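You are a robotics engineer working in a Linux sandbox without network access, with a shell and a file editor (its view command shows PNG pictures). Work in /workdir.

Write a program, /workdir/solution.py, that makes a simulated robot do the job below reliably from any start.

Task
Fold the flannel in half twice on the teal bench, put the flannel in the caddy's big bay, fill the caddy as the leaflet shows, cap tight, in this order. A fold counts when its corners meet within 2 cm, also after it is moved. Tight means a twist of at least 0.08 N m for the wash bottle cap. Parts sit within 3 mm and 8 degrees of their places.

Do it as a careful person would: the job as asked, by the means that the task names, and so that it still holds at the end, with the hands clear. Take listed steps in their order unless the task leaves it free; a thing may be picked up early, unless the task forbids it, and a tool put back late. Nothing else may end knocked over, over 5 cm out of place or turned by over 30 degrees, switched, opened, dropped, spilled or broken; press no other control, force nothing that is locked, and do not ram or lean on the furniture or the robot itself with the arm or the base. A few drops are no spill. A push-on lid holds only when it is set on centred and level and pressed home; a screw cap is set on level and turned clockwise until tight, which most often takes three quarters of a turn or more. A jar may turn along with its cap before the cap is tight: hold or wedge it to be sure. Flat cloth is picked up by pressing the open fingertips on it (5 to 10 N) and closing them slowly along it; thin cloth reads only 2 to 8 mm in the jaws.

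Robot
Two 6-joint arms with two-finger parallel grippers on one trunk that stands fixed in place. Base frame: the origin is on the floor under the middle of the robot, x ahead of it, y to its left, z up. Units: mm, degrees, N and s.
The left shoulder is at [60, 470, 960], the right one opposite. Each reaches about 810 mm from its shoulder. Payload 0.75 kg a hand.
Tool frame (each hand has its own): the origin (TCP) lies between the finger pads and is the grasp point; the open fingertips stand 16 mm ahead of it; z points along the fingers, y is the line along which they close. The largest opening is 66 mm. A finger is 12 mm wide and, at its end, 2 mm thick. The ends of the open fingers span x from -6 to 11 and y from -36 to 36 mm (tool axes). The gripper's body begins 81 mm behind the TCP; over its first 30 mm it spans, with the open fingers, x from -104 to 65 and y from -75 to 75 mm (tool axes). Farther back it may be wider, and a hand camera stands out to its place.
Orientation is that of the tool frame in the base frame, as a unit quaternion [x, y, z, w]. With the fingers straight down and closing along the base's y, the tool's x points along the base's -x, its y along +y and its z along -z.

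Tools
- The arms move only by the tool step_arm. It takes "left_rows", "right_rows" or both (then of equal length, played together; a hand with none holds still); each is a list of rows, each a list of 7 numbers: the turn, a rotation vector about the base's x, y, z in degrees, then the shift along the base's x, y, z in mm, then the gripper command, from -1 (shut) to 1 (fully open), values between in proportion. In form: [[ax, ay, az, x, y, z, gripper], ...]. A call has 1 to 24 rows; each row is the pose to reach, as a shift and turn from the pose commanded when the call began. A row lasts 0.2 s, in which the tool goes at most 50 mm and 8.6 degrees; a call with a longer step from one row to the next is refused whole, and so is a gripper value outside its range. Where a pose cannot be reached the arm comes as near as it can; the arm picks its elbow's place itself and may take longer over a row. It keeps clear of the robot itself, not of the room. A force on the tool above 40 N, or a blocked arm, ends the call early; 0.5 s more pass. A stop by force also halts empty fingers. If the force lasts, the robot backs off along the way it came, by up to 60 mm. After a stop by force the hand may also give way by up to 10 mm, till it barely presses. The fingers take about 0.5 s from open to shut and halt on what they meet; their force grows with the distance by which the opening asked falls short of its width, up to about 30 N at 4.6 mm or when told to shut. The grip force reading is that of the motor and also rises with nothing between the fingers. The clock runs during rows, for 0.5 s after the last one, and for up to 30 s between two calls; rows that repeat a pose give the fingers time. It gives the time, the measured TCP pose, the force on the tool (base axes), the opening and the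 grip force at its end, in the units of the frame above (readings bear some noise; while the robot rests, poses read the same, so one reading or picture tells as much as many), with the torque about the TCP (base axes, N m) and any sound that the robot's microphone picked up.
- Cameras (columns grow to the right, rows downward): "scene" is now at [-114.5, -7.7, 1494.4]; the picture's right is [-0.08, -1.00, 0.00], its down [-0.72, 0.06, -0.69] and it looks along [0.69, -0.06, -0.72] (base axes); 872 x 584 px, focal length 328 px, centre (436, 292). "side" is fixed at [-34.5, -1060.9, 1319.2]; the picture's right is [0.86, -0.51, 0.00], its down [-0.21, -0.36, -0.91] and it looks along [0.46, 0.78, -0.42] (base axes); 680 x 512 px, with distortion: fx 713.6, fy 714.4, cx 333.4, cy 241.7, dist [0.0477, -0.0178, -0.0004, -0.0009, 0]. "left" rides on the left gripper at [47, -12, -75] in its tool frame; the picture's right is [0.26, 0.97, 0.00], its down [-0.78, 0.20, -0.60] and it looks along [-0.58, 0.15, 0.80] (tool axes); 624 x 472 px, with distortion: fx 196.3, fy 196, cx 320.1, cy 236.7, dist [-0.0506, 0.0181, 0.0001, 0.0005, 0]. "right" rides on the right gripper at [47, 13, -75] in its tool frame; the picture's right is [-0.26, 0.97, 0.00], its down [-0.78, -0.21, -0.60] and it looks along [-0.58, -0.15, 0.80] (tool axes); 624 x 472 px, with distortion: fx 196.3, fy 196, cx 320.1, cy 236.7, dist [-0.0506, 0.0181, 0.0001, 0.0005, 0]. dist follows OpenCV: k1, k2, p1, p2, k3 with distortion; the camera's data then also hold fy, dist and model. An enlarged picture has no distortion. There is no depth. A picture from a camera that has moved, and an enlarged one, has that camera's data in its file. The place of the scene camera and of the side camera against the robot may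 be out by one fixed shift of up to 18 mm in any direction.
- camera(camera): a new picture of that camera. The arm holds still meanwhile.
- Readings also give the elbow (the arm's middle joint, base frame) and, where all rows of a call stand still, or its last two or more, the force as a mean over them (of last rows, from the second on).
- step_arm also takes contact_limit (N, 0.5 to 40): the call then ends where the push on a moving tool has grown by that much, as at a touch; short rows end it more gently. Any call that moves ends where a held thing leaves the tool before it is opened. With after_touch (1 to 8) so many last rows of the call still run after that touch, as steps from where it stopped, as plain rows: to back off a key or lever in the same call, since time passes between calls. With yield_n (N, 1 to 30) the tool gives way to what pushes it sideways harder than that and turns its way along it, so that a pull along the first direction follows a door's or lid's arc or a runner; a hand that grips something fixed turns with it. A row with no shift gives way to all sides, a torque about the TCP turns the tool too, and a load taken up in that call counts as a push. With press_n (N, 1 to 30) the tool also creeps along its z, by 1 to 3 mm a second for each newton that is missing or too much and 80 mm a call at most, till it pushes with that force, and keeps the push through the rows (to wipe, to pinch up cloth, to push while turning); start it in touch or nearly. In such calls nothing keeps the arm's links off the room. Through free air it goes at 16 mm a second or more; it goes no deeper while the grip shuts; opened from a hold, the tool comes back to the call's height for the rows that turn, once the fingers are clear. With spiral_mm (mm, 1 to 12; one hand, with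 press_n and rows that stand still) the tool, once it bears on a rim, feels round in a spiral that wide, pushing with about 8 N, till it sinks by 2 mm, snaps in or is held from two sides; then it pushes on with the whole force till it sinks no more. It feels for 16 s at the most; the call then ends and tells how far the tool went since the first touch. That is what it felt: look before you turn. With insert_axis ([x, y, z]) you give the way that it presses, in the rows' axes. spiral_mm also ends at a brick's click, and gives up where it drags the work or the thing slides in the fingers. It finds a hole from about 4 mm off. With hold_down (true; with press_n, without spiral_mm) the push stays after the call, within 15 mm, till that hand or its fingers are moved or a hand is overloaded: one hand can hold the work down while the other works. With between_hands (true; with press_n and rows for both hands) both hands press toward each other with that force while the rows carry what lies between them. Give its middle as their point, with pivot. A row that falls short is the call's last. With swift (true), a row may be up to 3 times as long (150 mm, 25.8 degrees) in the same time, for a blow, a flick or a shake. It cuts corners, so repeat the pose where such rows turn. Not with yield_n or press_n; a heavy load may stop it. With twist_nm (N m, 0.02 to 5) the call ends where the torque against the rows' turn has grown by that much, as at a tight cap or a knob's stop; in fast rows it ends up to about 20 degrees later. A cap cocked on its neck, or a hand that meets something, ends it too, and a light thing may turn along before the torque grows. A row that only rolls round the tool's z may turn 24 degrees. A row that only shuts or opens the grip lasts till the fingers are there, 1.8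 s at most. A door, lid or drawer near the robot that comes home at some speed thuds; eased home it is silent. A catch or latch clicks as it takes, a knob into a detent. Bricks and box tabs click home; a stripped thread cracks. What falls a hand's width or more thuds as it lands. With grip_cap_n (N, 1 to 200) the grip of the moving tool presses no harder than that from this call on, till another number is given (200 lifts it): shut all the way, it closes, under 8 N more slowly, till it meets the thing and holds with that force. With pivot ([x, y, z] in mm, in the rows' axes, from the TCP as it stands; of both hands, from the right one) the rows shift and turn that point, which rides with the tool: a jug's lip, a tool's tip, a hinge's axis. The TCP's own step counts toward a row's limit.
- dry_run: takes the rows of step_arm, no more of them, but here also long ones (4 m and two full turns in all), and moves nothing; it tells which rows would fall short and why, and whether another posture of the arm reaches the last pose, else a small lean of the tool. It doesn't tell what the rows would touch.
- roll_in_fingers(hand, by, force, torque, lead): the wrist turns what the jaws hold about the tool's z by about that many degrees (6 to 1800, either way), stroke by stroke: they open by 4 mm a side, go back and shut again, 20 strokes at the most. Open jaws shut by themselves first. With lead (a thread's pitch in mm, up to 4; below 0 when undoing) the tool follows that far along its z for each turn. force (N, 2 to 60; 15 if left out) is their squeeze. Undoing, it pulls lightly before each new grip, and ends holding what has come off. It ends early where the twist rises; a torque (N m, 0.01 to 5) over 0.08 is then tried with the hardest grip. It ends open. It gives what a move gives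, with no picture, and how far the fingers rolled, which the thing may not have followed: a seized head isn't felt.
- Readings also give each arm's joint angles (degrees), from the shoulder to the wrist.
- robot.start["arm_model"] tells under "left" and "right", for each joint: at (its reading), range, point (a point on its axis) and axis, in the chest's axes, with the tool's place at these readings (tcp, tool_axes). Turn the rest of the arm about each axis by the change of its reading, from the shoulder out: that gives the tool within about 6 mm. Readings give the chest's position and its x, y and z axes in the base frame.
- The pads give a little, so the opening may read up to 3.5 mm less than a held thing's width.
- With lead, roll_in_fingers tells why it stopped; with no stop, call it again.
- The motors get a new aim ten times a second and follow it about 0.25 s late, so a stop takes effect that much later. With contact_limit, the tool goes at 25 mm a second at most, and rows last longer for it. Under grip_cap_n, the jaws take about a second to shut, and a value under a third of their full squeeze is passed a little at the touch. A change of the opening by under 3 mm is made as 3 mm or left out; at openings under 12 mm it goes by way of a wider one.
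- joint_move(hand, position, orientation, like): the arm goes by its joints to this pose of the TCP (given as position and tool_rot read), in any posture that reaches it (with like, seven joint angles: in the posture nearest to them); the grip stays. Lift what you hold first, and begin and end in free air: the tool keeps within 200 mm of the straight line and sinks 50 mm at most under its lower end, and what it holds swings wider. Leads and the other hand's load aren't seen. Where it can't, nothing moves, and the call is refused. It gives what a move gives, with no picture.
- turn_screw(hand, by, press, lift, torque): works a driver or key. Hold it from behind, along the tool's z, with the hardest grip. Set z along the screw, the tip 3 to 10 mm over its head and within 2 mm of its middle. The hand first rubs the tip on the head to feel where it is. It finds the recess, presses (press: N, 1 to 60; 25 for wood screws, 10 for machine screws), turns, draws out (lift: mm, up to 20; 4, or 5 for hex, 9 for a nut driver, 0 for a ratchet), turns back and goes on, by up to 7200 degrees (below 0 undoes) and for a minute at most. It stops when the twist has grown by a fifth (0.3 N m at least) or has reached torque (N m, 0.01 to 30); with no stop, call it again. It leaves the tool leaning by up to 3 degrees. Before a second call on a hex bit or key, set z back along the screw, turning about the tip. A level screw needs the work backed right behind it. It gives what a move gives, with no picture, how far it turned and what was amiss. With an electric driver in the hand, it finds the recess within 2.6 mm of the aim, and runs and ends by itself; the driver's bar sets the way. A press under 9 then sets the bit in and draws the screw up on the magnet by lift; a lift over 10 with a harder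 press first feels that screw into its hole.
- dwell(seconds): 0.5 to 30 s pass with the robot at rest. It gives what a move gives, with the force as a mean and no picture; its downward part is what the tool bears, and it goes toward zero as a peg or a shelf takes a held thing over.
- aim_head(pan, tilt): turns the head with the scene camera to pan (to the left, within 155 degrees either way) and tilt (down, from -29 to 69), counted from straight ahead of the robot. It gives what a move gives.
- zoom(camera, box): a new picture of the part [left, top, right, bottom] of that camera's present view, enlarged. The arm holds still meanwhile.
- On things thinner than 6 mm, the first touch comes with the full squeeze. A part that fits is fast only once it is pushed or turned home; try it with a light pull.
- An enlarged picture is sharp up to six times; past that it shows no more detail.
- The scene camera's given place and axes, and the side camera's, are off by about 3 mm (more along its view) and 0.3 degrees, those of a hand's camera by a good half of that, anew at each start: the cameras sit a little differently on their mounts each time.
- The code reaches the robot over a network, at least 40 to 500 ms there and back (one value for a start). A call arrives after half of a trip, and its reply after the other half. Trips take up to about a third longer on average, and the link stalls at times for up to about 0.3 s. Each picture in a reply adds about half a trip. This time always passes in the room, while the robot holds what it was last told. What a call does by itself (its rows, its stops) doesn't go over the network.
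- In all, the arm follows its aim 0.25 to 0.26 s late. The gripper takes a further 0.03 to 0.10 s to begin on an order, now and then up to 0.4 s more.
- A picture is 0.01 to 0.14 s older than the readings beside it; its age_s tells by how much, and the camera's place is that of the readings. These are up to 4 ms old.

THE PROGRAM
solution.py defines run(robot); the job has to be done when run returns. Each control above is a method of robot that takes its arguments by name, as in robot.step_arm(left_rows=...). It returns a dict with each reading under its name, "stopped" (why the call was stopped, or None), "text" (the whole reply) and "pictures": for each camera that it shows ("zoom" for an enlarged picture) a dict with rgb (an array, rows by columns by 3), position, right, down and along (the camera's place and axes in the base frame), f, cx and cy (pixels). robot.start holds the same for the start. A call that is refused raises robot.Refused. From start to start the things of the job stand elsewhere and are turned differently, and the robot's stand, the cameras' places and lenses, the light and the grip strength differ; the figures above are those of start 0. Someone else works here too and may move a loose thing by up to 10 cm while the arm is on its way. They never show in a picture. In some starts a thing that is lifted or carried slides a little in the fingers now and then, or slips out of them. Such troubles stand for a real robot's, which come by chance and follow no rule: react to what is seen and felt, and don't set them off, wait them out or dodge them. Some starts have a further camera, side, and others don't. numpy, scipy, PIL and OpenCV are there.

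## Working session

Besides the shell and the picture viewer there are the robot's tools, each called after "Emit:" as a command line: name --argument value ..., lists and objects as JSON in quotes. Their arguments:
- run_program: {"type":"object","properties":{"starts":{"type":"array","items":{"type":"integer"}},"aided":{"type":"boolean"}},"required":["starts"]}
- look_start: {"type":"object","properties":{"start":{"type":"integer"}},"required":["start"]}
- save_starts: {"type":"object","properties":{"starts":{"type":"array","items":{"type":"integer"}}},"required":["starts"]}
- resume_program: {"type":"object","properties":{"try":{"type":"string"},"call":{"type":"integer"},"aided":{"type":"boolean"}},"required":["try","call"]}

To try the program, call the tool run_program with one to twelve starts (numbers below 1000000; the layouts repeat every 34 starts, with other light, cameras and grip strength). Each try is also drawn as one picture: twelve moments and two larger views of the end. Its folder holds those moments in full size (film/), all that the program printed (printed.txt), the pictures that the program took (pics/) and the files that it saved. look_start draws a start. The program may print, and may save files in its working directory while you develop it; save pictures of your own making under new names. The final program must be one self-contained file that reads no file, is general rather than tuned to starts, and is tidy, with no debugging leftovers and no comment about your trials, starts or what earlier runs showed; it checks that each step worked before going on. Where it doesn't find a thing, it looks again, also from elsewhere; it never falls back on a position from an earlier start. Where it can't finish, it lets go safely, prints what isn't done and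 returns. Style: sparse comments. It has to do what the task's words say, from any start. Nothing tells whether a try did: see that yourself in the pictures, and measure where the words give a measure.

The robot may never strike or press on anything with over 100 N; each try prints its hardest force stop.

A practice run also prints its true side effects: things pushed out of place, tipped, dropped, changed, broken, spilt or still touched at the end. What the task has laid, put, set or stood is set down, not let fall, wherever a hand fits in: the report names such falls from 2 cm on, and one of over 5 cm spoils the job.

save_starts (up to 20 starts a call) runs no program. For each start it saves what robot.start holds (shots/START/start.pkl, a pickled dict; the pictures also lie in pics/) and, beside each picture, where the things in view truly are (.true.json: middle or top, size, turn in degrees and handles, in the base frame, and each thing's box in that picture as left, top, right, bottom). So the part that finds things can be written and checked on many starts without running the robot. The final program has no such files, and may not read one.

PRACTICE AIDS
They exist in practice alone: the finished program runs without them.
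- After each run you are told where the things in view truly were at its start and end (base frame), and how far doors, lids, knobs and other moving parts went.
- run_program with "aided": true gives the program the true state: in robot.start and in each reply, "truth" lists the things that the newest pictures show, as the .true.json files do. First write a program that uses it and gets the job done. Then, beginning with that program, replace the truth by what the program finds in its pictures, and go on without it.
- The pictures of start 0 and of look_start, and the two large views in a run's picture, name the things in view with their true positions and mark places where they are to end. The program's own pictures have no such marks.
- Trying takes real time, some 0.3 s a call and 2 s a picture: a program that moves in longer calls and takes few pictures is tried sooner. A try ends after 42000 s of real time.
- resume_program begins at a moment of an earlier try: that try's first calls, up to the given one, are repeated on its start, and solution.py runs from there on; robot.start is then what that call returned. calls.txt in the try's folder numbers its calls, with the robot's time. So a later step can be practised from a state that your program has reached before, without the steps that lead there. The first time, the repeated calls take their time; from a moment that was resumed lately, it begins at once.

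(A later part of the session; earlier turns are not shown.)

View /workdir/tmp/a.png

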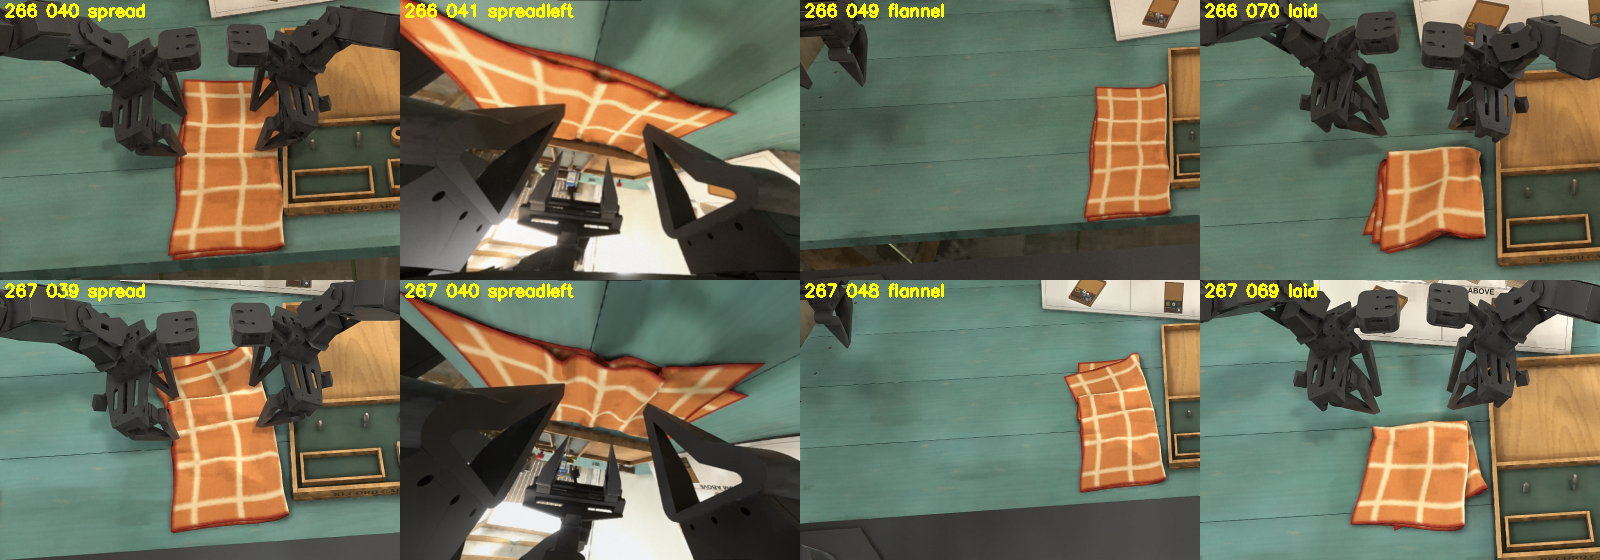

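```bash
cd /workdir; ls src exp | head -100; wc -l src/*.py
```

```text
exp:
all.py
c1.py
c10.py
c2.py
c3.py
c4.py
c5.py
c6.py
c7.py
c8.py
c9.py
cal.py
common.py
e1.py
e2.py
e3.py
e_base.py
f1.py
f2.py
f3.py
f4.py
f5.py
f6.py
f7.py
f8.py
f9.py
fill.py
g1.py
g2.py
h1.py
h2_base.py
h3_base.py
h4_base.py
h_base.py
k1.py
k2_base.py
k3_base.py
k4_base.py
k5_base.py
k_base.py
m1.py
m2.py
m3.py
m4.py
m5.py
m6.py
m6_base.py
m7.py
m7_base.py
n1.py
n2.py
n2_base.py
n3.py
n4.py
n4_base.py
n5.py
n6.py
n7.py
n7_base.py
n_base.py
one.py
p1.py
p2.py
p3.py
parts.py
peek_only.py
q1.py
q2.py
q3.py
q4.py
q5.py
q6.py
q7.py
r1.py
r2.py
r3.py
r4.py
r5.py
r6.py
s1.py
s_base.py
st.py
t1.py
t2.py
t3.py
u1.py
u2.py
u3.py
u4.py
u_base.py
v1.py
v2.py
v3.py
v4.py
v9.py
w1.py
w2.py
w3.py
x1.py
   242 src/a_geom.py
   333 src/b_arm.py
   224 src/c_fit.py
   211 src/d_shapes.py
    82 src/e_room.py
    79 src/f_flannel.py
   111 src/m_bench.py
   440 src/p_parts.py
   438 src/q_fold.py
    31 src/y_job.py
     3 src/z_main.py
  2194 total
```

```bash
cd /workdir; cat src/q_fold.py
```

```text
# ---------------------------------------------------------------- folding

# For so many layers: the jaws' opening when they are set on the cloth, their push, down to what opening they push,
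# and how far from the left and the right edge they stand.
PINCHES = {1: (38, 6, 0, 20, 14), 2: (50, 18, 21, 24, 27)}
SQUARED = 117  # from the second crease to a wall, when the ends of all layers bear against it


def tip_pose(arm, p, yaw=0.0, width=0.0, lean=10.0, dip=0.0):
    """The hand turned to the other one, jaws along yaw, its nearer fingertip at p (z from the bench).
    It leans further, and then tips forward, as far as its reach demands."""
    side = np.sign(arm.shoulder[1])
    for total in np.arange(lean, 85):
        over = min(total, max(lean, 35))
        R = rot(np.cross(toward(yaw), UP) * (dip + total - over) * DEG) @ hand_pose(p, yaw - 90 * side, over)[:3, :3]
        T = pose(p + UP * (BENCH + 6 * np.sin(over * DEG)), R) @ pose((-4, side * width / 2, -TIP))
        if arm.stretch(T) < -8:
            break
    return T


def level_pose(arm, p, facing, lean=0.0, lean_to=None, dip=0.0, width=0.0):
    """The middle between the fingertips at p (z from the bench), or with a width the right one, which dips under the other.
    The hand leans further if its reach demands."""
    for lean in np.arange(lean, 60, 0.5):
        R = rot(toward(facing) * dip * DEG) @ hand_pose(p, facing, lean, lean_to)[:3, :3]
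        T = pose(p + UP * (BENCH + 6 * np.sin(lean * DEG)), R) @ pose((-4, width / 2, -TIP))
        if arm.stretch(T) < -10:
            break
    return T


def above(p, height):
    return np.asarray(p) * (1, 1, 0) + height * UP


class Folding(Parts):
    """Folds the flannel with both hands beside the caddy, and brings it into the bay."""

    def flannel(self):
        """With the hands out of the way: the outline of the flannel on the bench."""
        self.park_both()
        low, high = self.caddy[:3, 3] + vec(-240, 60, 0), self.caddy[:3, 3] + vec(260, 700, 0)
        view = self.scene(box_corners(low, high))
        view.hide(apply(self.caddy, box_corners((-165, -103, 0), (165, 103, RIM))), 2)
        view.hide(apply(self.leaflet, PAGE * (1, 1, 0.94) + 18 * UP), 0)
        points = flannel_points(view, low, high, 2)
        if len(points) < 8000:
            raise Trouble("the flannel was not found")
        outline = Outline(points if len(points) > 70000 else flannel_points(view, low, high, 5))
        note('outline', outline.corners[:, :2].round().tolist(), 2 * outline.half[:2], outline.yaw); cloth_note(self, view, 'flannel', seen=outline.corners)  #dev
        return outline

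    # Hands on the cloth

    def poses(self, points, yaw=0.0, leans=(26, 38), **shape):
        """Poses for the hands at these points. Close together they lean apart."""
        poses = {arm: tip_pose(arm, p, yaw, **shape) for arm, p in points.items()}
        if len(points) == 2 and norm(points[self.left] - points[self.right]) < 200:
            left, right = leans
            poses[self.right] = tip_pose(self.right, points[self.right], yaw, lean=right, **shape)
            lean = np.degrees(np.arcsin(poses[self.right][:3, 2] @ toward(yaw + 90)))
            poses[self.left] = tip_pose(self.left, points[self.left], yaw, lean=left + max(right - lean, -6), **shape)
        return poses

    def move(self, stops, speed, yaw=0.0, trim=False, arms=None, **shape):
        poses = [self.poses(points, yaw, **shape) for points in stops]
        go({arm: [P[arm] for P in poses] for arm in arms or stops[0]}, speed=speed, width=shape.get("width"), trim=trim)

    def hover(self, points, yaw=0.0, **shape):
        for arm, T in self.poses(points, yaw, **shape).items():
            self.travel(T, arm=arm, width=shape.get("width", 0))

    def press(self, arms, drop, force, tries=5):
        """Lowers the hands by drop and presses down with about this force, until they are raised again."""
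        free = {arm: np.clip(arm.value("wrist_force")[2], 1.5, 6) for arm in arms}
        more = dict.fromkeys(arms, force)
        for lower in [drop] + [0] * (tries - 1):
            for arm in more:
                arm.push += more[arm]
            if lower:
                go({arm: [shifted(arm.aim, -UP * lower)] for arm in more}, speed=30)
            else:
                play({arm: ([arm.holding(arm.goal)], arm.grip) for arm in more})
            short = {arm: force + free[arm] - arm.value("wrist_force")[2] for arm in more}
            note('  press', [(a.side, '%.1f push %.1f f %.1f' % (tip_height(a), a.push, force - short[a]), a.value('wrist_force')[:2]) for a in more])  #dev
            more = {arm: max(min(short[arm], force), (580 / norm((arm.aim[:3, 3] - arm.shoulder)[:2])) ** 2)
                    for arm in more if short[arm] > force / 5}
            if not more:
                break

    def tow(self, arm, spot, shift):
        """Pulls the flannel along by a spot near its leading edge, under the shut fingertips."""
        T = hand_pose(above(spot, BENCH + 2), heading(shift), 20) @ pose((-4, 0, -TIP))
        self.travel(shifted(T, 40 * UP), arm=arm, width=0)
        arm.go(shifted(T, 10 * UP), speed=80)
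        self.press([arm], 10, 8)
        arm.go(shifted(arm.aim, shift), speed=40)
        note('  towed', shift, arm.value('wrist_force'), tip_height(arm))  #dev
        arm.go(shifted(arm.aim, 50 * UP), speed=80)

    def slide(self, outline, end, spots, **shape):
        """Drags the flannel to this pose under the shut fingertips, set on these spots of it, without swinging it out."""
        def least(T):
            return apply(T, SQUARE * outline.half).min(0) * vec(1, 1, 0)

        def at(T, height):
            return {arm: above(apply(T, spot), height) for arm, spot in spots.items()}

        change = gap(end, outline.T)
        bound = np.minimum(least(outline.T), least(end))
        path = [nudged(outline.T, change * s) for s in np.linspace(0, 1, int(norm(change * vec(1, 1, 0, 0, 0, 190)) / 25) + 2)]
        path = [shifted(T, np.maximum(bound - least(T), 0)) for T in path]
        self.hover(at(path[0], 40), **shape)
        self.move([at(path[0], 12)], 80, **shape)
        self.press(spots, 11, 5)
        self.move([at(T, 1) for T in path[1:]], 70, **shape)
        note('  slid', [(a.side, a.value('wrist_force')) for a in spots])  #dev
        self.move([at(path[-1], 50)], 80, **shape)

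    def gather(self, arms, force, width=0):
        """Shuts the pressing fingers slowly. From this width on they only brush the cloth."""
        for _ in range(4):
            try:
                set_widths(arms, width, int((arms[0].width - width) / 8) + 1)
                break
            except Stopped:
                if max(arm.width for arm in arms) < width + 5:
                    break
                for arm in arms:
                    arm.grip = arm.grip_for(arm.width)
                self.press(arms, 0, force)
        if width:
            cloth_note(self, self.scene(widened(self.left.aim[None, :3, 3], 160)), 'gathered')  #dev
            for arm in arms:
                arm.push = 0.0
            with suppress(Stopped):
                go({arm: [shifted(arm.T, UP)] for arm in arms}, speed=30)
            note('  raised', [round(tip_height(a), 1) for a in arms], [round(a.value('wrist_force')[2]) for a in arms])  #dev
        for _ in range(2):
            with suppress(Stopped):
                return set_widths(arms, 0, int(arms[0].width / 8) + 1)

    # The folds

    def pinch_middle(self, outline, layers):
        """Pinches up a ridge across the flannel's middle, with all its layers. Returns the two points that are held,
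        or None if the flannel is no longer where the outline has it."""
        yaw, ahead, missing = outline.yaw, toward(outline.yaw), self.hands
        local = apply(inv(outline.T), outline.points)
        across = local[np.abs(local[:, 0]) < 22, 1]
        width, force, ridge, left, right = PINCHES[layers]
        spots = [(0, y, 1.5 * layers) for y in (across.max() - left, across.min() + right)]
        points = dict(zip(self.hands, apply(outline.T, spots)))

        def at(height):
            return {arm: above(p - ahead * width / 2, height) for arm, p in points.items()}

        def holds(arm):
            note('  ridge', arm.side, arm.width)  #dev
            return 2.5 < arm.width < 8.7 if layers > 1 and arm is self.left else 1.1 < arm.width < 12

        self.hover(at(35), yaw, width=width)
        for attempt in range(4):
            self.move([at(20)], 50, yaw, True, missing, width=width)
            for arm in missing:
                view = arm.look(widened(points[arm][None], 40))
                seen = line_near(view, points[arm], ahead, 18)
                note('  line', arm.side, seen if seen is None else (seen - points[arm]) @ ahead); keep_view(view, what='line', seen=seen)  #dev
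                if seen is None and not (attempt or outline.steady):
                    return None
                points[arm] = points[arm] if seen is None else seen
            self.move([at(10)], 40, yaw, True, missing, width=width)
            self.press(missing, 9, force + attempt)
            note('  tips', [(a.side, apply(a.T, (4, 0, TIP)) - points[a]) for a in missing])  #dev
            self.gather(missing, force, ridge)
            cloth_note(self, self.scene(widened(outline.corners, 40)), 'pinched')  #dev
            missing = [arm for arm in missing if not holds(arm)]
            if not missing:
                return points
            set_widths(missing, width, 2)
        raise Trouble("the flannel could not be pinched up")

    def fold(self, outline, layers):
        """Lifts the flannel by its middle line till both halves hang, and lays it down away from the robot."""
        points = self.pinch_middle(outline, layers)
        if not points:
            return
        apart = norm(points[self.left] - points[self.right])
        x, y = self.place[0], self.place[1] + 32
        x = min(x + 80, self.right.shoulder[0] + np.sqrt(700 ** 2 - (y - self.right.shoulder[1]) ** 2))

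        def at(back, height):
            return {self.left: vec(x - back, y + apart, height), self.right: vec(x - back, y, height)}

        self.move([{arm: above(p, height) for arm, p in points.items()} for height in (60, 160)], 80, outline.yaw)
        cloth_note(self, self.scene(widened(outline.corners, 40)), 'lifted')  #dev
        self.move([at(168, 155)], 80)
        checkpoint(self, 'hung%d' % layers)  #dev
        self.move([at(153, 138), at(103, 108), at(55, 64), at(14, 18), at(0, 3 + 3 * layers)], 80)
        set_widths(self.hands, 28, 2)
        self.move([at(-6, 35), at(0, 70)], 60, width=28)
        checkpoint(self, 'fold%d' % layers)  #dev

    @property
    def place(self):
        """Where the middle of the flannel's right edge is to lie for a fold: beside the caddy, as near as the bench allows."""
        return vec(max(self.caddy[0, 3] - 55, 380), self.caddy[1, 3] + 125, 0)

    def right_reach(self, p):
        return norm((p - self.right.shoulder)[:2])

    def next_move(self, outline, layers):
        """Folds the flannel if it lies right for that, or else draws it there. Halved, it has to lie lengthwise."""
        half, crosswise = HALF / layers, layers > 1 and outline.half[0] < outline.half[1]
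        end = flat_pose(self.place[0], self.place[1] + half, -92 * crosswise)
        back = np.clip(305 - min(end[0, 3], outline.T[0, 3] + 99 * crosswise), -110, 0)
        spots = [(back, 120, 0), (back, -125, 0)] if layers == 1 else [(115, 20, 0), (back, -10, 0)]
        spots = dict(zip(self.hands, apply(flat_pose(0, 0, 90 * crosswise, 0), spots)))
        room = outline.corners[1:3, 1].min() - self.place[1] + 5
        pinch = apply(outline.T, (0, -half, 0))
        if self.right_reach(apply(outline.T, spots[self.right])) > 705 and room > 15:
            self.tow(self.left, apply(outline.T, (np.clip(6 * outline.yaw, -50, 90), 22 - outline.half[1], 0)), toward(-90) * room)
        elif crosswise or abs(outline.yaw) > 10 or pinch[0] < 345 or self.right_reach(pinch) > max(self.right_reach(self.place) + 12, 640):
            self.slide(outline, end, spots)
        else:
            checkpoint(self, 'placed%d' % layers)  #dev
            self.fold(outline, layers)

    def fold_twice(self):
        """Looks at the flannel before each move, and goes by the size that it has."""
        corners = 0
        for _ in range(14):
            outline = self.flannel()
            outline.steady, corners = norm(outline.corners - corners) < 12, outline.corners.copy()
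            try:
                if outline.measures(HALF, HALF, 36):
                    return self.square_up()
                if outline.measures(2 * HALF, 2 * HALF + 8, 30):
                    outline.complete()
                    self.next_move(outline, 1)
                elif outline.measures(HALF, 2 * HALF, 32):
                    self.next_move(outline, 2)
                else:
                    raise Trouble("the flannel does not lie flat and square")
            except Stopped:
                self.let_be()
        raise Trouble("the flannel could not be folded")

    # The folded packet

    @property
    def bay(self):
        return self.caddy @ pose(above(BAY, 0))

    def packet(self):
        """With the hands out of the way: the outline of the folded flannel, in the bay or beside it."""
        self.park_both()
        low, high = self.bay[:3, 3] + vec(-300, -115, 0), self.bay[:3, 3] + vec(135, 450, 0)
        view = self.scene(box_corners(low, high))
        points = flannel_points(view, low, high, 12, 0.65)
        if len(points) < 8000:
            raise Trouble("the flannel was not found")
        outline, red = Outline(points), view.pick(redness(view), view.project(points + 12 * UP))
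        view.hide(np.r_[points[::40], points[::40] + 30 * UP], 8)
        self.follow_caddy(view)
        if outline.T[1, 3] > self.bay[1, 3] + 97:
            outline.turn_to_hems(red)
        note('packet', apply(inv(self.bay), outline.corners)[:, :2].round().tolist(), 2 * outline.half[:2], outline.yaw, 45.0); cloth_note(self, view, 'packet', seen=outline.corners)  #dev
        return outline

    def line_up(self, outline, end, within):
        """Slides and turns the packet toward end, by about a quarter turn at the most. False if it lies there."""
        miss = gap(end, outline.T)[[0, 1, 5]] / (1, 1, DEG)
        if (np.abs(miss) < within).all():
            return False
        turn = miss[2] * (1.11 if abs(miss[2]) < 108 else 0.6)
        way, aside = toward(80 - turn / 2 - outline.yaw), toward(90 - outline.yaw)
        left, right = (size * way / np.abs(way).max() for size in (51, -43))
        right = right + aside * max(self.caddy[1, 3] + 150 - apply(outline.T, right)[1], 0)
        self.slide(outline, flat_pose(*end[:2, 3], outline.yaw + turn), {self.left: left, self.right: right}, leans=(36, 33))
        return True

    def set_on(self, arm, T, width, force=6):
        """Sets the fingertips down from above, and presses."""
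        self.travel(shifted(T, 50 * UP), arm=arm, width=width)
        arm.go(shifted(T, 17 * UP), speed=80, trim=True)
        self.press([arm], 17, force, force - 1)

    def knock_up(self, outline, wall):
        """The left hand holds the packet by its second crease. In turns, the right fingertips push its open side in,
        and both take it along till the ends of all layers stand against the wall."""
        left, right = self.hands
        start = outline.folded_corner()
        side = apply(inv(start), outline.points)[:, 0].max()
        narrow, along = min(124, side - 40), apply(inv(wall) @ start, (120, 0, 0))[0]
        near, away = (wall @ flat_pose(along, -length, 4, 0) @ pose((-120, 0, 0)) for length in (SQUARED, SQUARED + 42))
        stops = [(start, narrow), (start, narrow + 10), (near, narrow + 8), (away, narrow + 8)]
        stops += [(away, narrow - 2), (away, narrow + 8), (near, narrow + 6)]

        def hold(T):
            return level_pose(left, above(apply(T, (84, 38, 0)), 3), heading(T[:3, 1]) + 6, 28)

        def finger(T, width, height=0):
            p = np.minimum(apply(inv(wall) @ T, (width + 3, 112, 0)), (np.inf, -28, 0))
            return tip_pose(right, above(apply(wall, p), height), lean=25, dip=10)

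        note('  knock', side, *(inv(wall) @ start)[:2, 3])  #dev
        self.set_on(left, hold(start), 66)
        self.set_on(right, finger(start, side + 10), 0, 2)
        go({left: [hold(T) for T, _ in stops], right: [finger(*stop) for stop in stops]}, speed=30)
        cloth_note(self, self.scene(widened(outline.corners, 90)), 'sided')  #dev
        right.go(finger(near, narrow + 32, 4), finger(near, narrow + 46, 50), speed=50)

    def square_up(self):
        """Brings the packet's corners together on the bench, against the caddy's wall."""
        knocks = 0
        for _ in range(9):
            outline = self.packet()
            wall = self.caddy @ flat_pose(0, 103, 180, 0)
            if knocks and outline.creases_from(wall)[1] < 143 + 5 * knocks:
                note('squared', outline.creases_from(wall)[1]); checkpoint(self, 'squared')  #dev
                return
            with suppress(Stopped):
                if not self.line_up(outline, flat_pose(max(wall[0, 3] - 60, 400), wall[1, 3] + 106, 180), (25, 40, 15)):
                    checkpoint(self, 'turned')  #dev
                    self.knock_up(outline, wall)
                    knocks += 1
            self.let_be()
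        raise Trouble("the flannel's corners could not be brought together")

    # Into the bay

    def scoop(self, outline):
        """One finger goes under the second crease, nearly flat, and the other one closes on it. The packet is hauled if they hold it."""
        arm = self.right if self.right_reach(outline.T[:3, 3]) < 718 else self.left
        crease = outline.folded_corner(0)

        def at(inward, height, width):
            p = above(apply(crease, (68, inward, 0)), height)
            return level_pose(arm, p, outline.yaw, 6, outline.yaw + 5, 30, width)

        stops = (4, 0, OPEN), (20, 8, 36), (24, 10, 0)
        self.set_on(arm, at(-14, 0, OPEN), OPEN)
        arm.go(at(*stops[0]), speed=30)
        arm.push = 0.0
        for leg in zip(stops, stops[1:]):
            way = np.linspace(*leg, 7)[1:]
            arm.follow([at(*stop) for stop in way], width=way[:, 2])
        note('  bite', arm.width)  #dev
        arm.go(at(50, 50, 0), speed=50)
        note('  crease', arm.width); cloth_note(self, self.scene(widened(outline.corners, 60)), 'scooped')  #dev
        if arm.width > 1.2:
            self.haul(arm)

    def haul(self, arm):
        """Draws the packet over the wall by its raised crease, and lays that down in the bay."""
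        for stops in (((-45, 150, 88, 15), (-15, 125, 90, 5), (8, 95, 90, -5), (8, 50, 75, 0)), ((3, 0, 60, 0), (-4, -46, 25, 0), (-4, -60, 12, 0))):
            points = [above(apply(self.bay, (x, y, 0)), height) for x, y, height, _ in stops]
            arm.go(*(level_pose(arm, p, stop[3], 15, arm.bearing(p)) for p, stop in zip(points, stops)), speed=60)
            cloth_note(self, self.scene(widened(points[-1][None] + vec(0, 50, BENCH - 30), 150)), 'hauled')  #dev
        arm.set_width(28, 2)
        arm.go(shifted(arm.aim, 60 * UP), speed=60)

    def drag(self, poses, spot, width):
        """Drags the packet over the bay's floor through these poses, under the open right fingertips set on this spot of it."""
        arm = self.right
        first, *way = (level_pose(arm, above(apply(T, spot), BAY[2] + 3), heading(T[:3, 1]) - 12) for T in poses)
        self.set_on(arm, first, width)
        arm.go(*way, speed=40)
        cloth_note(self, self.scene(widened(arm.aim[None, :3, 3], 140)), 'dragged')  #dev
        arm.go(shifted(arm.aim, 50 * UP), speed=60)

    def into_corner(self, outline, corner, row):
        """Squares the packet in the bay's corner, held this far from its second crease: by turns its open side and its ends.
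        The ends come first if a lower layer shows that falls short of the others."""
        start = outline.folded_corner()
        side, ends, _ = apply(inv(start), outline.points).T
        free, short = ends.max() + 14, ends[side > side[ends > 70].max() - 8].max()
        stops = [(172, free, 0)]
        if short < 124:
            stops += [(168, max(short - 16, 95), 2), (168, free, 0)]
        stops += [(132, free, -2), (146, free, -1), (146, 111, 2), (146, 132, 0), (128, 132, -2), (137, SQUARED, 1)]
        note('  knock', free - 14, *(inv(corner) @ start)[:2, 3], 'short', short)  #dev
        self.drag([start] + [corner @ flat_pose(-x, -y, turn, 0) for x, y, turn in stops], (78, row, 0), 66)

    def stroke_down(self, corner, aside):
        """So far from the far wall, the nearer hand strokes the packet's corners down, and any ruck away from them."""
        arm = self.left if corner[1, 3] > -10 else self.right
        points = [above(apply(corner, (-aside, -y, 0)), BAY[2] + z) for y, z in ((3, 45), (3, 34), (4, 16), (13, 11), (22, 7))]
        first, second, *way = (level_pose(arm, p, arm.bearing(p), 10) for p in points)
        self.travel(first, arm=arm, width=0)
        arm.go(second, speed=40, trim=True)
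        arm.go(*way, speed=40, trim=True)
        self.press([arm], 5, 2, 1)
        note('  stroked', arm.side, 180 - tilt_of(arm.T), apply(inv(corner) @ arm.T, (4, 0, TIP)) - (0, 0, BAY[2]))  #dev
        arm.go(shifted(arm.aim, 50 * UP), speed=60)

    def stow(self):
        """Turns the packet's second crease toward the caddy, brings the packet over the wall and squares it in the bay."""
        scoops, knocks, strokes, squared = 0, 0, 0, False
        for _ in range(22):
            outline = self.packet()
            corner, local = self.bay @ pose((92, 97, 0)), apply(inv(self.bay), outline.points)
            middle, (low, high), over = local.mean(0), np.percentile(local, (1, 99), axis=0), local[local[:, 1] < 85]
            inside = -97 < low[0] < -25 and -99 < low[1] and high[1] < 101
            squared = inside and knocks and (squared or (outline.creases_from(corner) < (147 + 3 * knocks, 129 + 2 * knocks)).all())
            raised = knocks and strokes < 2 and (local @ vec(1, 1, 0)).max() > 201  # a corner up the walls shows beyond them
            note('  top corner', (local @ vec(1, 1, 0)).max(), squared)  #dev
            if squared and not raised:
                note('stowed', outline.creases_from(corner), low, high); checkpoint(self, 'stowed')  #dev
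                return
            with suppress(Stopped):
                if raised:
                    strokes += 1
                    self.stroke_down(corner, 19 - 4 * strokes)
                elif inside:
                    checkpoint(self, 'inside')  #dev
                    self.into_corner(outline, corner, 42 + 16 * (knocks % 2))
                    knocks += 1
                elif len(over) > 1500:
                    self.drag([self.bay @ pose(middle), self.bay], over.mean(0) - middle, 30)
                elif scoops > 4:
                    break
                elif not self.line_up(outline, flat_pose(max(self.caddy[0, 3] - 85, 350), self.caddy[1, 3] + 228, 32), (18, 12, 12)):
                    checkpoint(self, 'beside')  #dev
                    scoops += 1
                    self.scoop(outline)
            self.let_be()
        raise Trouble("the flannel could not be brought into the bay")

    def let_be(self):
        """Opens the hands that pinch the flannel, close over it, and raises them."""
        for arm in self.hands:
            if arm.width < 20 and arm.aim[2, 3] < BENCH + 130:
                arm.go(shifted(arm.aim, UP * min(BENCH + 42 - arm.aim[2, 3], 0)), speed=50)
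                arm.set_width(46, 2)
            self.rise(arm, 80)
```

```bash
cd /workdir; cat exp/z_base.py; cat dev/vy.sh dev/vo.sh; cat src/f_flannel.py src/y_job.py
```

```text
def revive(job):
    for arm in job.hands:
        arm.take(job.robot.start); arm.grip = arm.grip_for(arm.width if arm.width > 12 else 0); arm.rest(); arm.sync()
def peek(job, what):
    c = apply(job.bay, (92, 97, 0))
    v = job.scene(widened(c[None] + vec(-60, -50, 0), 100))
    keep_view(v, what=what)
    f = true_thing(job.robot, 'flannel'); b = true_thing(job.robot, "caddy's big bay")
    if b: job.tb = np.array(b[0]['top']) + (92, 97, 0)
    if f:
        P = np.array(f[0]['own_corners']) - job.tb
        note('PEEK', what, np.round(P[[0, 3, 2, 1]]).astype(int).tolist(), 'top', f[0]['top_z'] - 748, 'max %.0f' % np.linalg.norm(P[:, None] - P[None], axis=2).max())
def logged_drag(job):
    def drag(poses, spot, width):
        arm = job.right
        first, *way = (level_pose(arm, above(apply(T, spot), BAY[2] + 3), heading(T[:3, 1]) - 12) for T in poses)
        job.set_on(arm, first, width); peek(job, 'on')
        for k, T in enumerate(way):
            arm.go(T, speed=40); peek(job, 's%d' % k)
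        arm.go(shifted(arm.aim, 50 * UP), speed=60)
    job.drag = drag
def corners(job, what, view=None):
    f = true_thing(job.robot, 'flannel')
    if f:
        P = np.array(f[0]['own_corners'])
        note('CORN', what, np.round(P[[0, 3, 2, 1]] - (0, 0, BENCH)).astype(int).tolist(), 'top', f[0]['top_z'] - BENCH, 'max %.0f' % np.linalg.norm(P[:, None] - P[None], axis=2).max())

def snap(job, what, hands=True):
    c = np.mean([apply(a.T, (4, 0, TIP)) for a in job.hands], 0); c[2] = (c[2] + BENCH) / 2
    keep_view(job.scene(widened(c[None], 125)), what=what); corners(job, what)
    note('   w', [a.width for a in job.hands], [(apply(a.T, (4, 0, TIP)) - BENCH * UP).round().tolist() for a in job.hands])
    if hands:
        for a in job.hands: keep_view(a.look(), what=what + a.side)
def fold_from_pinch(job, layers=2):
    self = job
    points = {a: apply(a.T, (4, 0, TIP)) for a in job.hands}
    yaw = np.mean([wrap(facing_of(a.T) + 90 * np.sign(a.shoulder[1])) for a in job.hands]); note('yaw', yaw)
    snap(job, 'pinched')
    apart = norm((points[self.left] - points[self.right])[:2])
    x, y = self.place[0], self.place[1] + 32
    x = min(x + 80, self.right.shoulder[0] + np.sqrt(700 ** 2 - (y - self.right.shoulder[1]) ** 2))
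    def at(back, height):
        return {self.left: vec(x - back, y + apart, height), self.right: vec(x - back, y, height)}
    self.move([{arm: above(p, height) for arm, p in points.items()} for height in (60,)], 80, yaw); snap(job, 'h60')
    self.move([{arm: above(p, height) for arm, p in points.items()} for height in (160,)], 80, yaw); snap(job, 'h160')
    self.move([at(168, 155)], 80); snap(job, 'back')
    self.move([at(153, 138), at(103, 108)], 80); snap(job, 'half')
    self.move([at(55, 64), at(14, 18), at(0, 3 + 3 * layers)], 80)
    set_widths(self.hands, 28, 2)
    self.move([at(-6, 35), at(0, 70)], 60, width=28); snap(job, 'laid')
def wake(job):
    for arm in job.hands:
        arm.take(job.robot.start); arm.grip = arm.grip_for(arm.width if arm.width > 12 else 0); arm.rest(); arm.adrift = False
def state(job, what):
    f = true_thing(job.robot, 'flannel')
    P = np.array(f[0]['own_corners'])[[0, 3, 2, 1]]
    note('ST', what, 'w', [a.width for a in job.hands], 'h', [round(float(tip_height(a)), 1) for a in job.hands], 'out %d in %d' % (303 - norm(P[0] - P[3]), 303 - norm(P[1] - P[2])),
         'AD', (P[0] - P[1]).round().astype(int), 'BC', (P[3] - P[2]).round().astype(int), 'AB', (P[0] - P[3]).round().astype(int), 'max %.0f' % np.linalg.norm(P[:, None] - P[None], axis=2).max())
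def widths(job, *ws, arms=None, **opt):
    arms = arms or job.hands
    ws = list(ws)
    for _ in range(3):
        with suppress(Stopped):
            play({a: ([a.command] * len(ws), a.grip_for(np.array(ws, float))) for a in arms}, **opt); break
        ws = [w for w in ws if w < max(a.width for a in arms) - 1] or ws[-1:]
    state(job, 'to%g' % ws[-1])
def lay(job, layers=2, pics=False, pull=0):
    self = job
    points = {a: apply(a.T, (4, 0, TIP)) for a in job.hands}
    yaw = np.mean([wrap(facing_of(a.T) + 90 * np.sign(a.shoulder[1])) for a in job.hands])
    apart = norm((points[self.left] - points[self.right])[:2]) + pull
    x, y = self.place[0], self.place[1] + 32
    x = min(x + 80, self.right.shoulder[0] + np.sqrt(700 ** 2 - (y - self.right.shoulder[1]) ** 2))
    def at(back, height):
        return {self.left: vec(x - back, y + apart, height), self.right: vec(x - back, y, height)}
    if pics: snap(job, 'pinched')
    self.move([{arm: above(p, height) for arm, p in points.items()} for height in (60, 160)], 80, yaw)
    self.move([at(168, 155)], 80); state(job, 'hung')
    if pics: snap(job, 'hung')
    self.move([at(153, 138), at(103, 108), at(55, 64), at(14, 18), at(0, 3 + 3 * layers)], 80)
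    set_widths(self.hands, 28, 2)
    self.move([at(-6, 35), at(0, 70)], 60, width=28); snap(job, 'laid', False); state(job, 'laid')
def close_up(job, what):
    a = job.left; c = apply(a.T, (4, 0, TIP))
    keep_view(a.look(widened(c[None] + vec(0, 10, 5), 32)), what=what + ' L')
    keep_view(job.right.look(widened(c[None] + vec(0, 0, 5), 32)), what=what + ' R>L')
    c = apply(job.right.T, (4, 0, TIP))
    keep_view(job.right.look(widened(c[None] + vec(0, -10, 5), 32)), what=what + ' R')
def tips_to(job, h, arms=None, tries=3):
    arms = arms or job.hands
    for k in range(tries):
        todo = [a for a in arms if abs(tip_height(a) - h) > 1.0]
        if not todo: break
        for a in todo: a.push = 0.0
        with suppress(Stopped):
            go({a: [shifted(a.T, UP * (h - tip_height(a)))] for a in todo}, speed=30, trim=k > 0)
    state(job, 'up')
def repinch(job, W=30, to=21, force=18, both=False, pics=True):
    arms = list(job.hands) if both else [job.left]
    if pics: close_up(job, 'first')
    state(job, 'first')
    widths(job, W / 2, W, W, arms=arms)
    if pics: close_up(job, 'open')
    job.press(arms, 0, force); state(job, 'pressed')
    job.gather(arms, force, to); state(job, 'second')
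    if pics: close_up(job, 'second')
def spread_out(job, W=26, force=8, times=1, up=8):
    arms = list(job.hands)
    state(job, 'first')
    for k in range(times):
        widths(job, (W + job.left.width) / 2, W, W)
        job.press(arms, up * k, force); state(job, 'pressed')
        widths(job, *np.linspace(W, 66, 7)[1:])
        go({a: [shifted(a.T, UP * (12 if k < times - 1 else 35))] for a in arms}, speed=50); state(job, 'up')
    snap(job, 'spread')
def again(job):
    job.let_be(); outline = job.flannel(); job.fold(outline, 2); snap(job, 'laid', False); state(job, 'laid')
#!/bin/bash
cd /workdir
cat > /tmp/x.py <<G
def experiment(job):
    $2
G
cat exp/z_base.py /tmp/x.py > exp/z1.py; ./build.py exp/z1.py runs/$1
#!/bin/bash
cd /workdir
cat > /tmp/x.py <<G
def experiment(job):
    revive(job); peek(job, 'start')
    $2
    job.do(job.steps()[2:3]); peek(job, 'end')
G
cat exp/z_base.py /tmp/x.py > exp/z1.py; ./build.py exp/z1.py runs/$1
# ---------------------------------------------------------------- seeing the flannel

HALF = 151.5
SQUARE = np.array([[-1, 1, 0], [-1, -1, 0], [1, -1, 0], [1, 1, 0]], float)


def redness(view):
    way, strength, _ = tones(view)
    return strength * np.cos(way * DEG)


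def flannel_points(view, low, high, height, least=0.45, step=1.0):
    """The points of the bench's plan that the flannel covers within these bounds."""
    plan = Plan(low, high, step)
    red, valid = plan.warp(view, BENCH + height, redness(view))
    labels, count = ndimage.label(closed(ndimage.binary_opening((red > least) & valid), 7 / step))
    sizes = np.bincount(labels.ravel())[1:]
    points = plan.xy[labels == sizes.argmax() + 1] if count else np.zeros((0, 2))
    return np.c_[points, np.full(len(points), BENCH)]


class Outline:
    """The flannel's outline: its pose, half sizes, and corners from near left round by near right."""

    def __init__(self, points):
        middle, size, turn = cv2.minAreaRect(points[:, :2].astype(np.float32))
        local = apply(inv(flat_pose(*middle, wrap(turn, 90))), points)
        self.points, self.half = points, np.ptp(local, axis=0) / 2
        self.corners, self.steady = points[(local @ SQUARE.T).argmax(0)], False

    @property
    def yaw(self):
        near_left, near_right, far_right, far_left = self.corners
        return heading(far_left + far_right - near_left - near_right + np.cross(near_left + far_left - near_right - far_right, UP))

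    @property
    def T(self):
        return flat_pose(*self.corners.mean(0)[:2], self.yaw)

    def measures(self, short, long, within):
        return np.abs(2 * np.sort(self.half[:2]) - (short, long)).max() < within

    def folded_corner(self, out=45):
        """For the packet: a frame where its creases meet, with x toward the open side and y toward the loose ends.
        The second crease is taken so far out from its middle."""
        x, y, _ = apply(inv(self.T), self.points).T
        return self.T @ pose((x[np.abs(y - 38) < 6].min(), y[np.abs(x - out) < 10].min(), 0))

    def creases_from(self, corner):
        """For the packet with its loose corners at this frame: how far back along its x and y the creases lie."""
        x, y, _ = -apply(inv(corner), self.points).T
        return vec(x[np.abs(y - y.min() - 35) < 8].max(), y[np.abs(x - x.min() - 42) < 8].max())

    def turn_to_hems(self, red):
        """For the packet: renumbers the corners so that the loose ones, where the points' redness shows the hems, come last."""
        def hem(out, along):
            return np.median([red[(np.abs(along - at) < 3) & (out > 40)].max(initial=0) for at in range(-45, 46, 9)])

        x, y, _ = apply(inv(self.T), self.points).T
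        quarters = round((45 - heading(np.sign([hem(x, y) - hem(-x, y), hem(y, x) - hem(-y, x)]))) / 90)
        self.corners, self.half[:2] = np.roll(self.corners, quarters, 0), np.roll(self.half[:2], quarters)

    def complete(self):
        """Makes up, from the other three, a corner of the open flannel whose tip is hidden."""
        excess = self.corners.T @ (1, -1, 1, -1)
        for k in (0, 2):
            if excess @ unit(self.corners[k - 2] - self.corners[k]) > 3:
                self.corners[k] -= excess


def line_near(view, guess, ahead, within):
    """Where a cream line that runs square to ahead passes near guess; None if none shows."""
    steps = np.arange(-within - 8, within + 8.1, 0.5)
    pixels = view.project(guess + steps[:, None, None] * ahead + np.arange(-12, 13)[:, None] * np.cross(UP, ahead))
    red = np.ma.masked_array(view.pick(redness(view), pixels), ~view.sees(pixels, 1))
    profile = np.ma.median(np.ma.masked_less(red, 0.1), 1)
    dips = ndimage.gaussian_filter1d((np.ma.median(profile) - profile).filled(0), 4) * (np.abs(steps) <= within)
    near = (dips > dips.max() / 2) & (np.abs(steps - steps[dips.argmax()]) < 8)
    return guess + ahead * steps[near].mean() if dips.max() > 0.12 else None
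# ---------------------------------------------------------------- the job

class Job(Folding):
    def steps(self):
        return [("make out the bench", self.get_ready), ("fold the flannel twice", self.fold_twice),
                ("put it in the big bay", self.stow), ("fill the caddy", self.fill), ("screw the cap on tight", self.cap_bottle)]

    def attempt(self, step):
        """Runs a step. Returns what kept it from working, if anything did."""
        try:
            step()
        except (Trouble, self.robot.Refused, ValueError, np.linalg.LinAlgError) as trouble:
            note('TROUBLE', traceback.format_exc())  #dev
            return trouble
        return None

    def do(self, steps):
        for k, (_, step) in enumerate(steps):
            for _ in range(3):
                trouble = self.attempt(step)
                if not trouble:
                    break
                self.stand_back()
            else:
                print(f"Not done: {'; '.join(name for name, _ in steps[k:])} ({trouble})")
                return
        self.stand_back()

    def stand_back(self):
        for step in (self.unload, self.let_be, self.park_both):
            self.attempt(step)
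```

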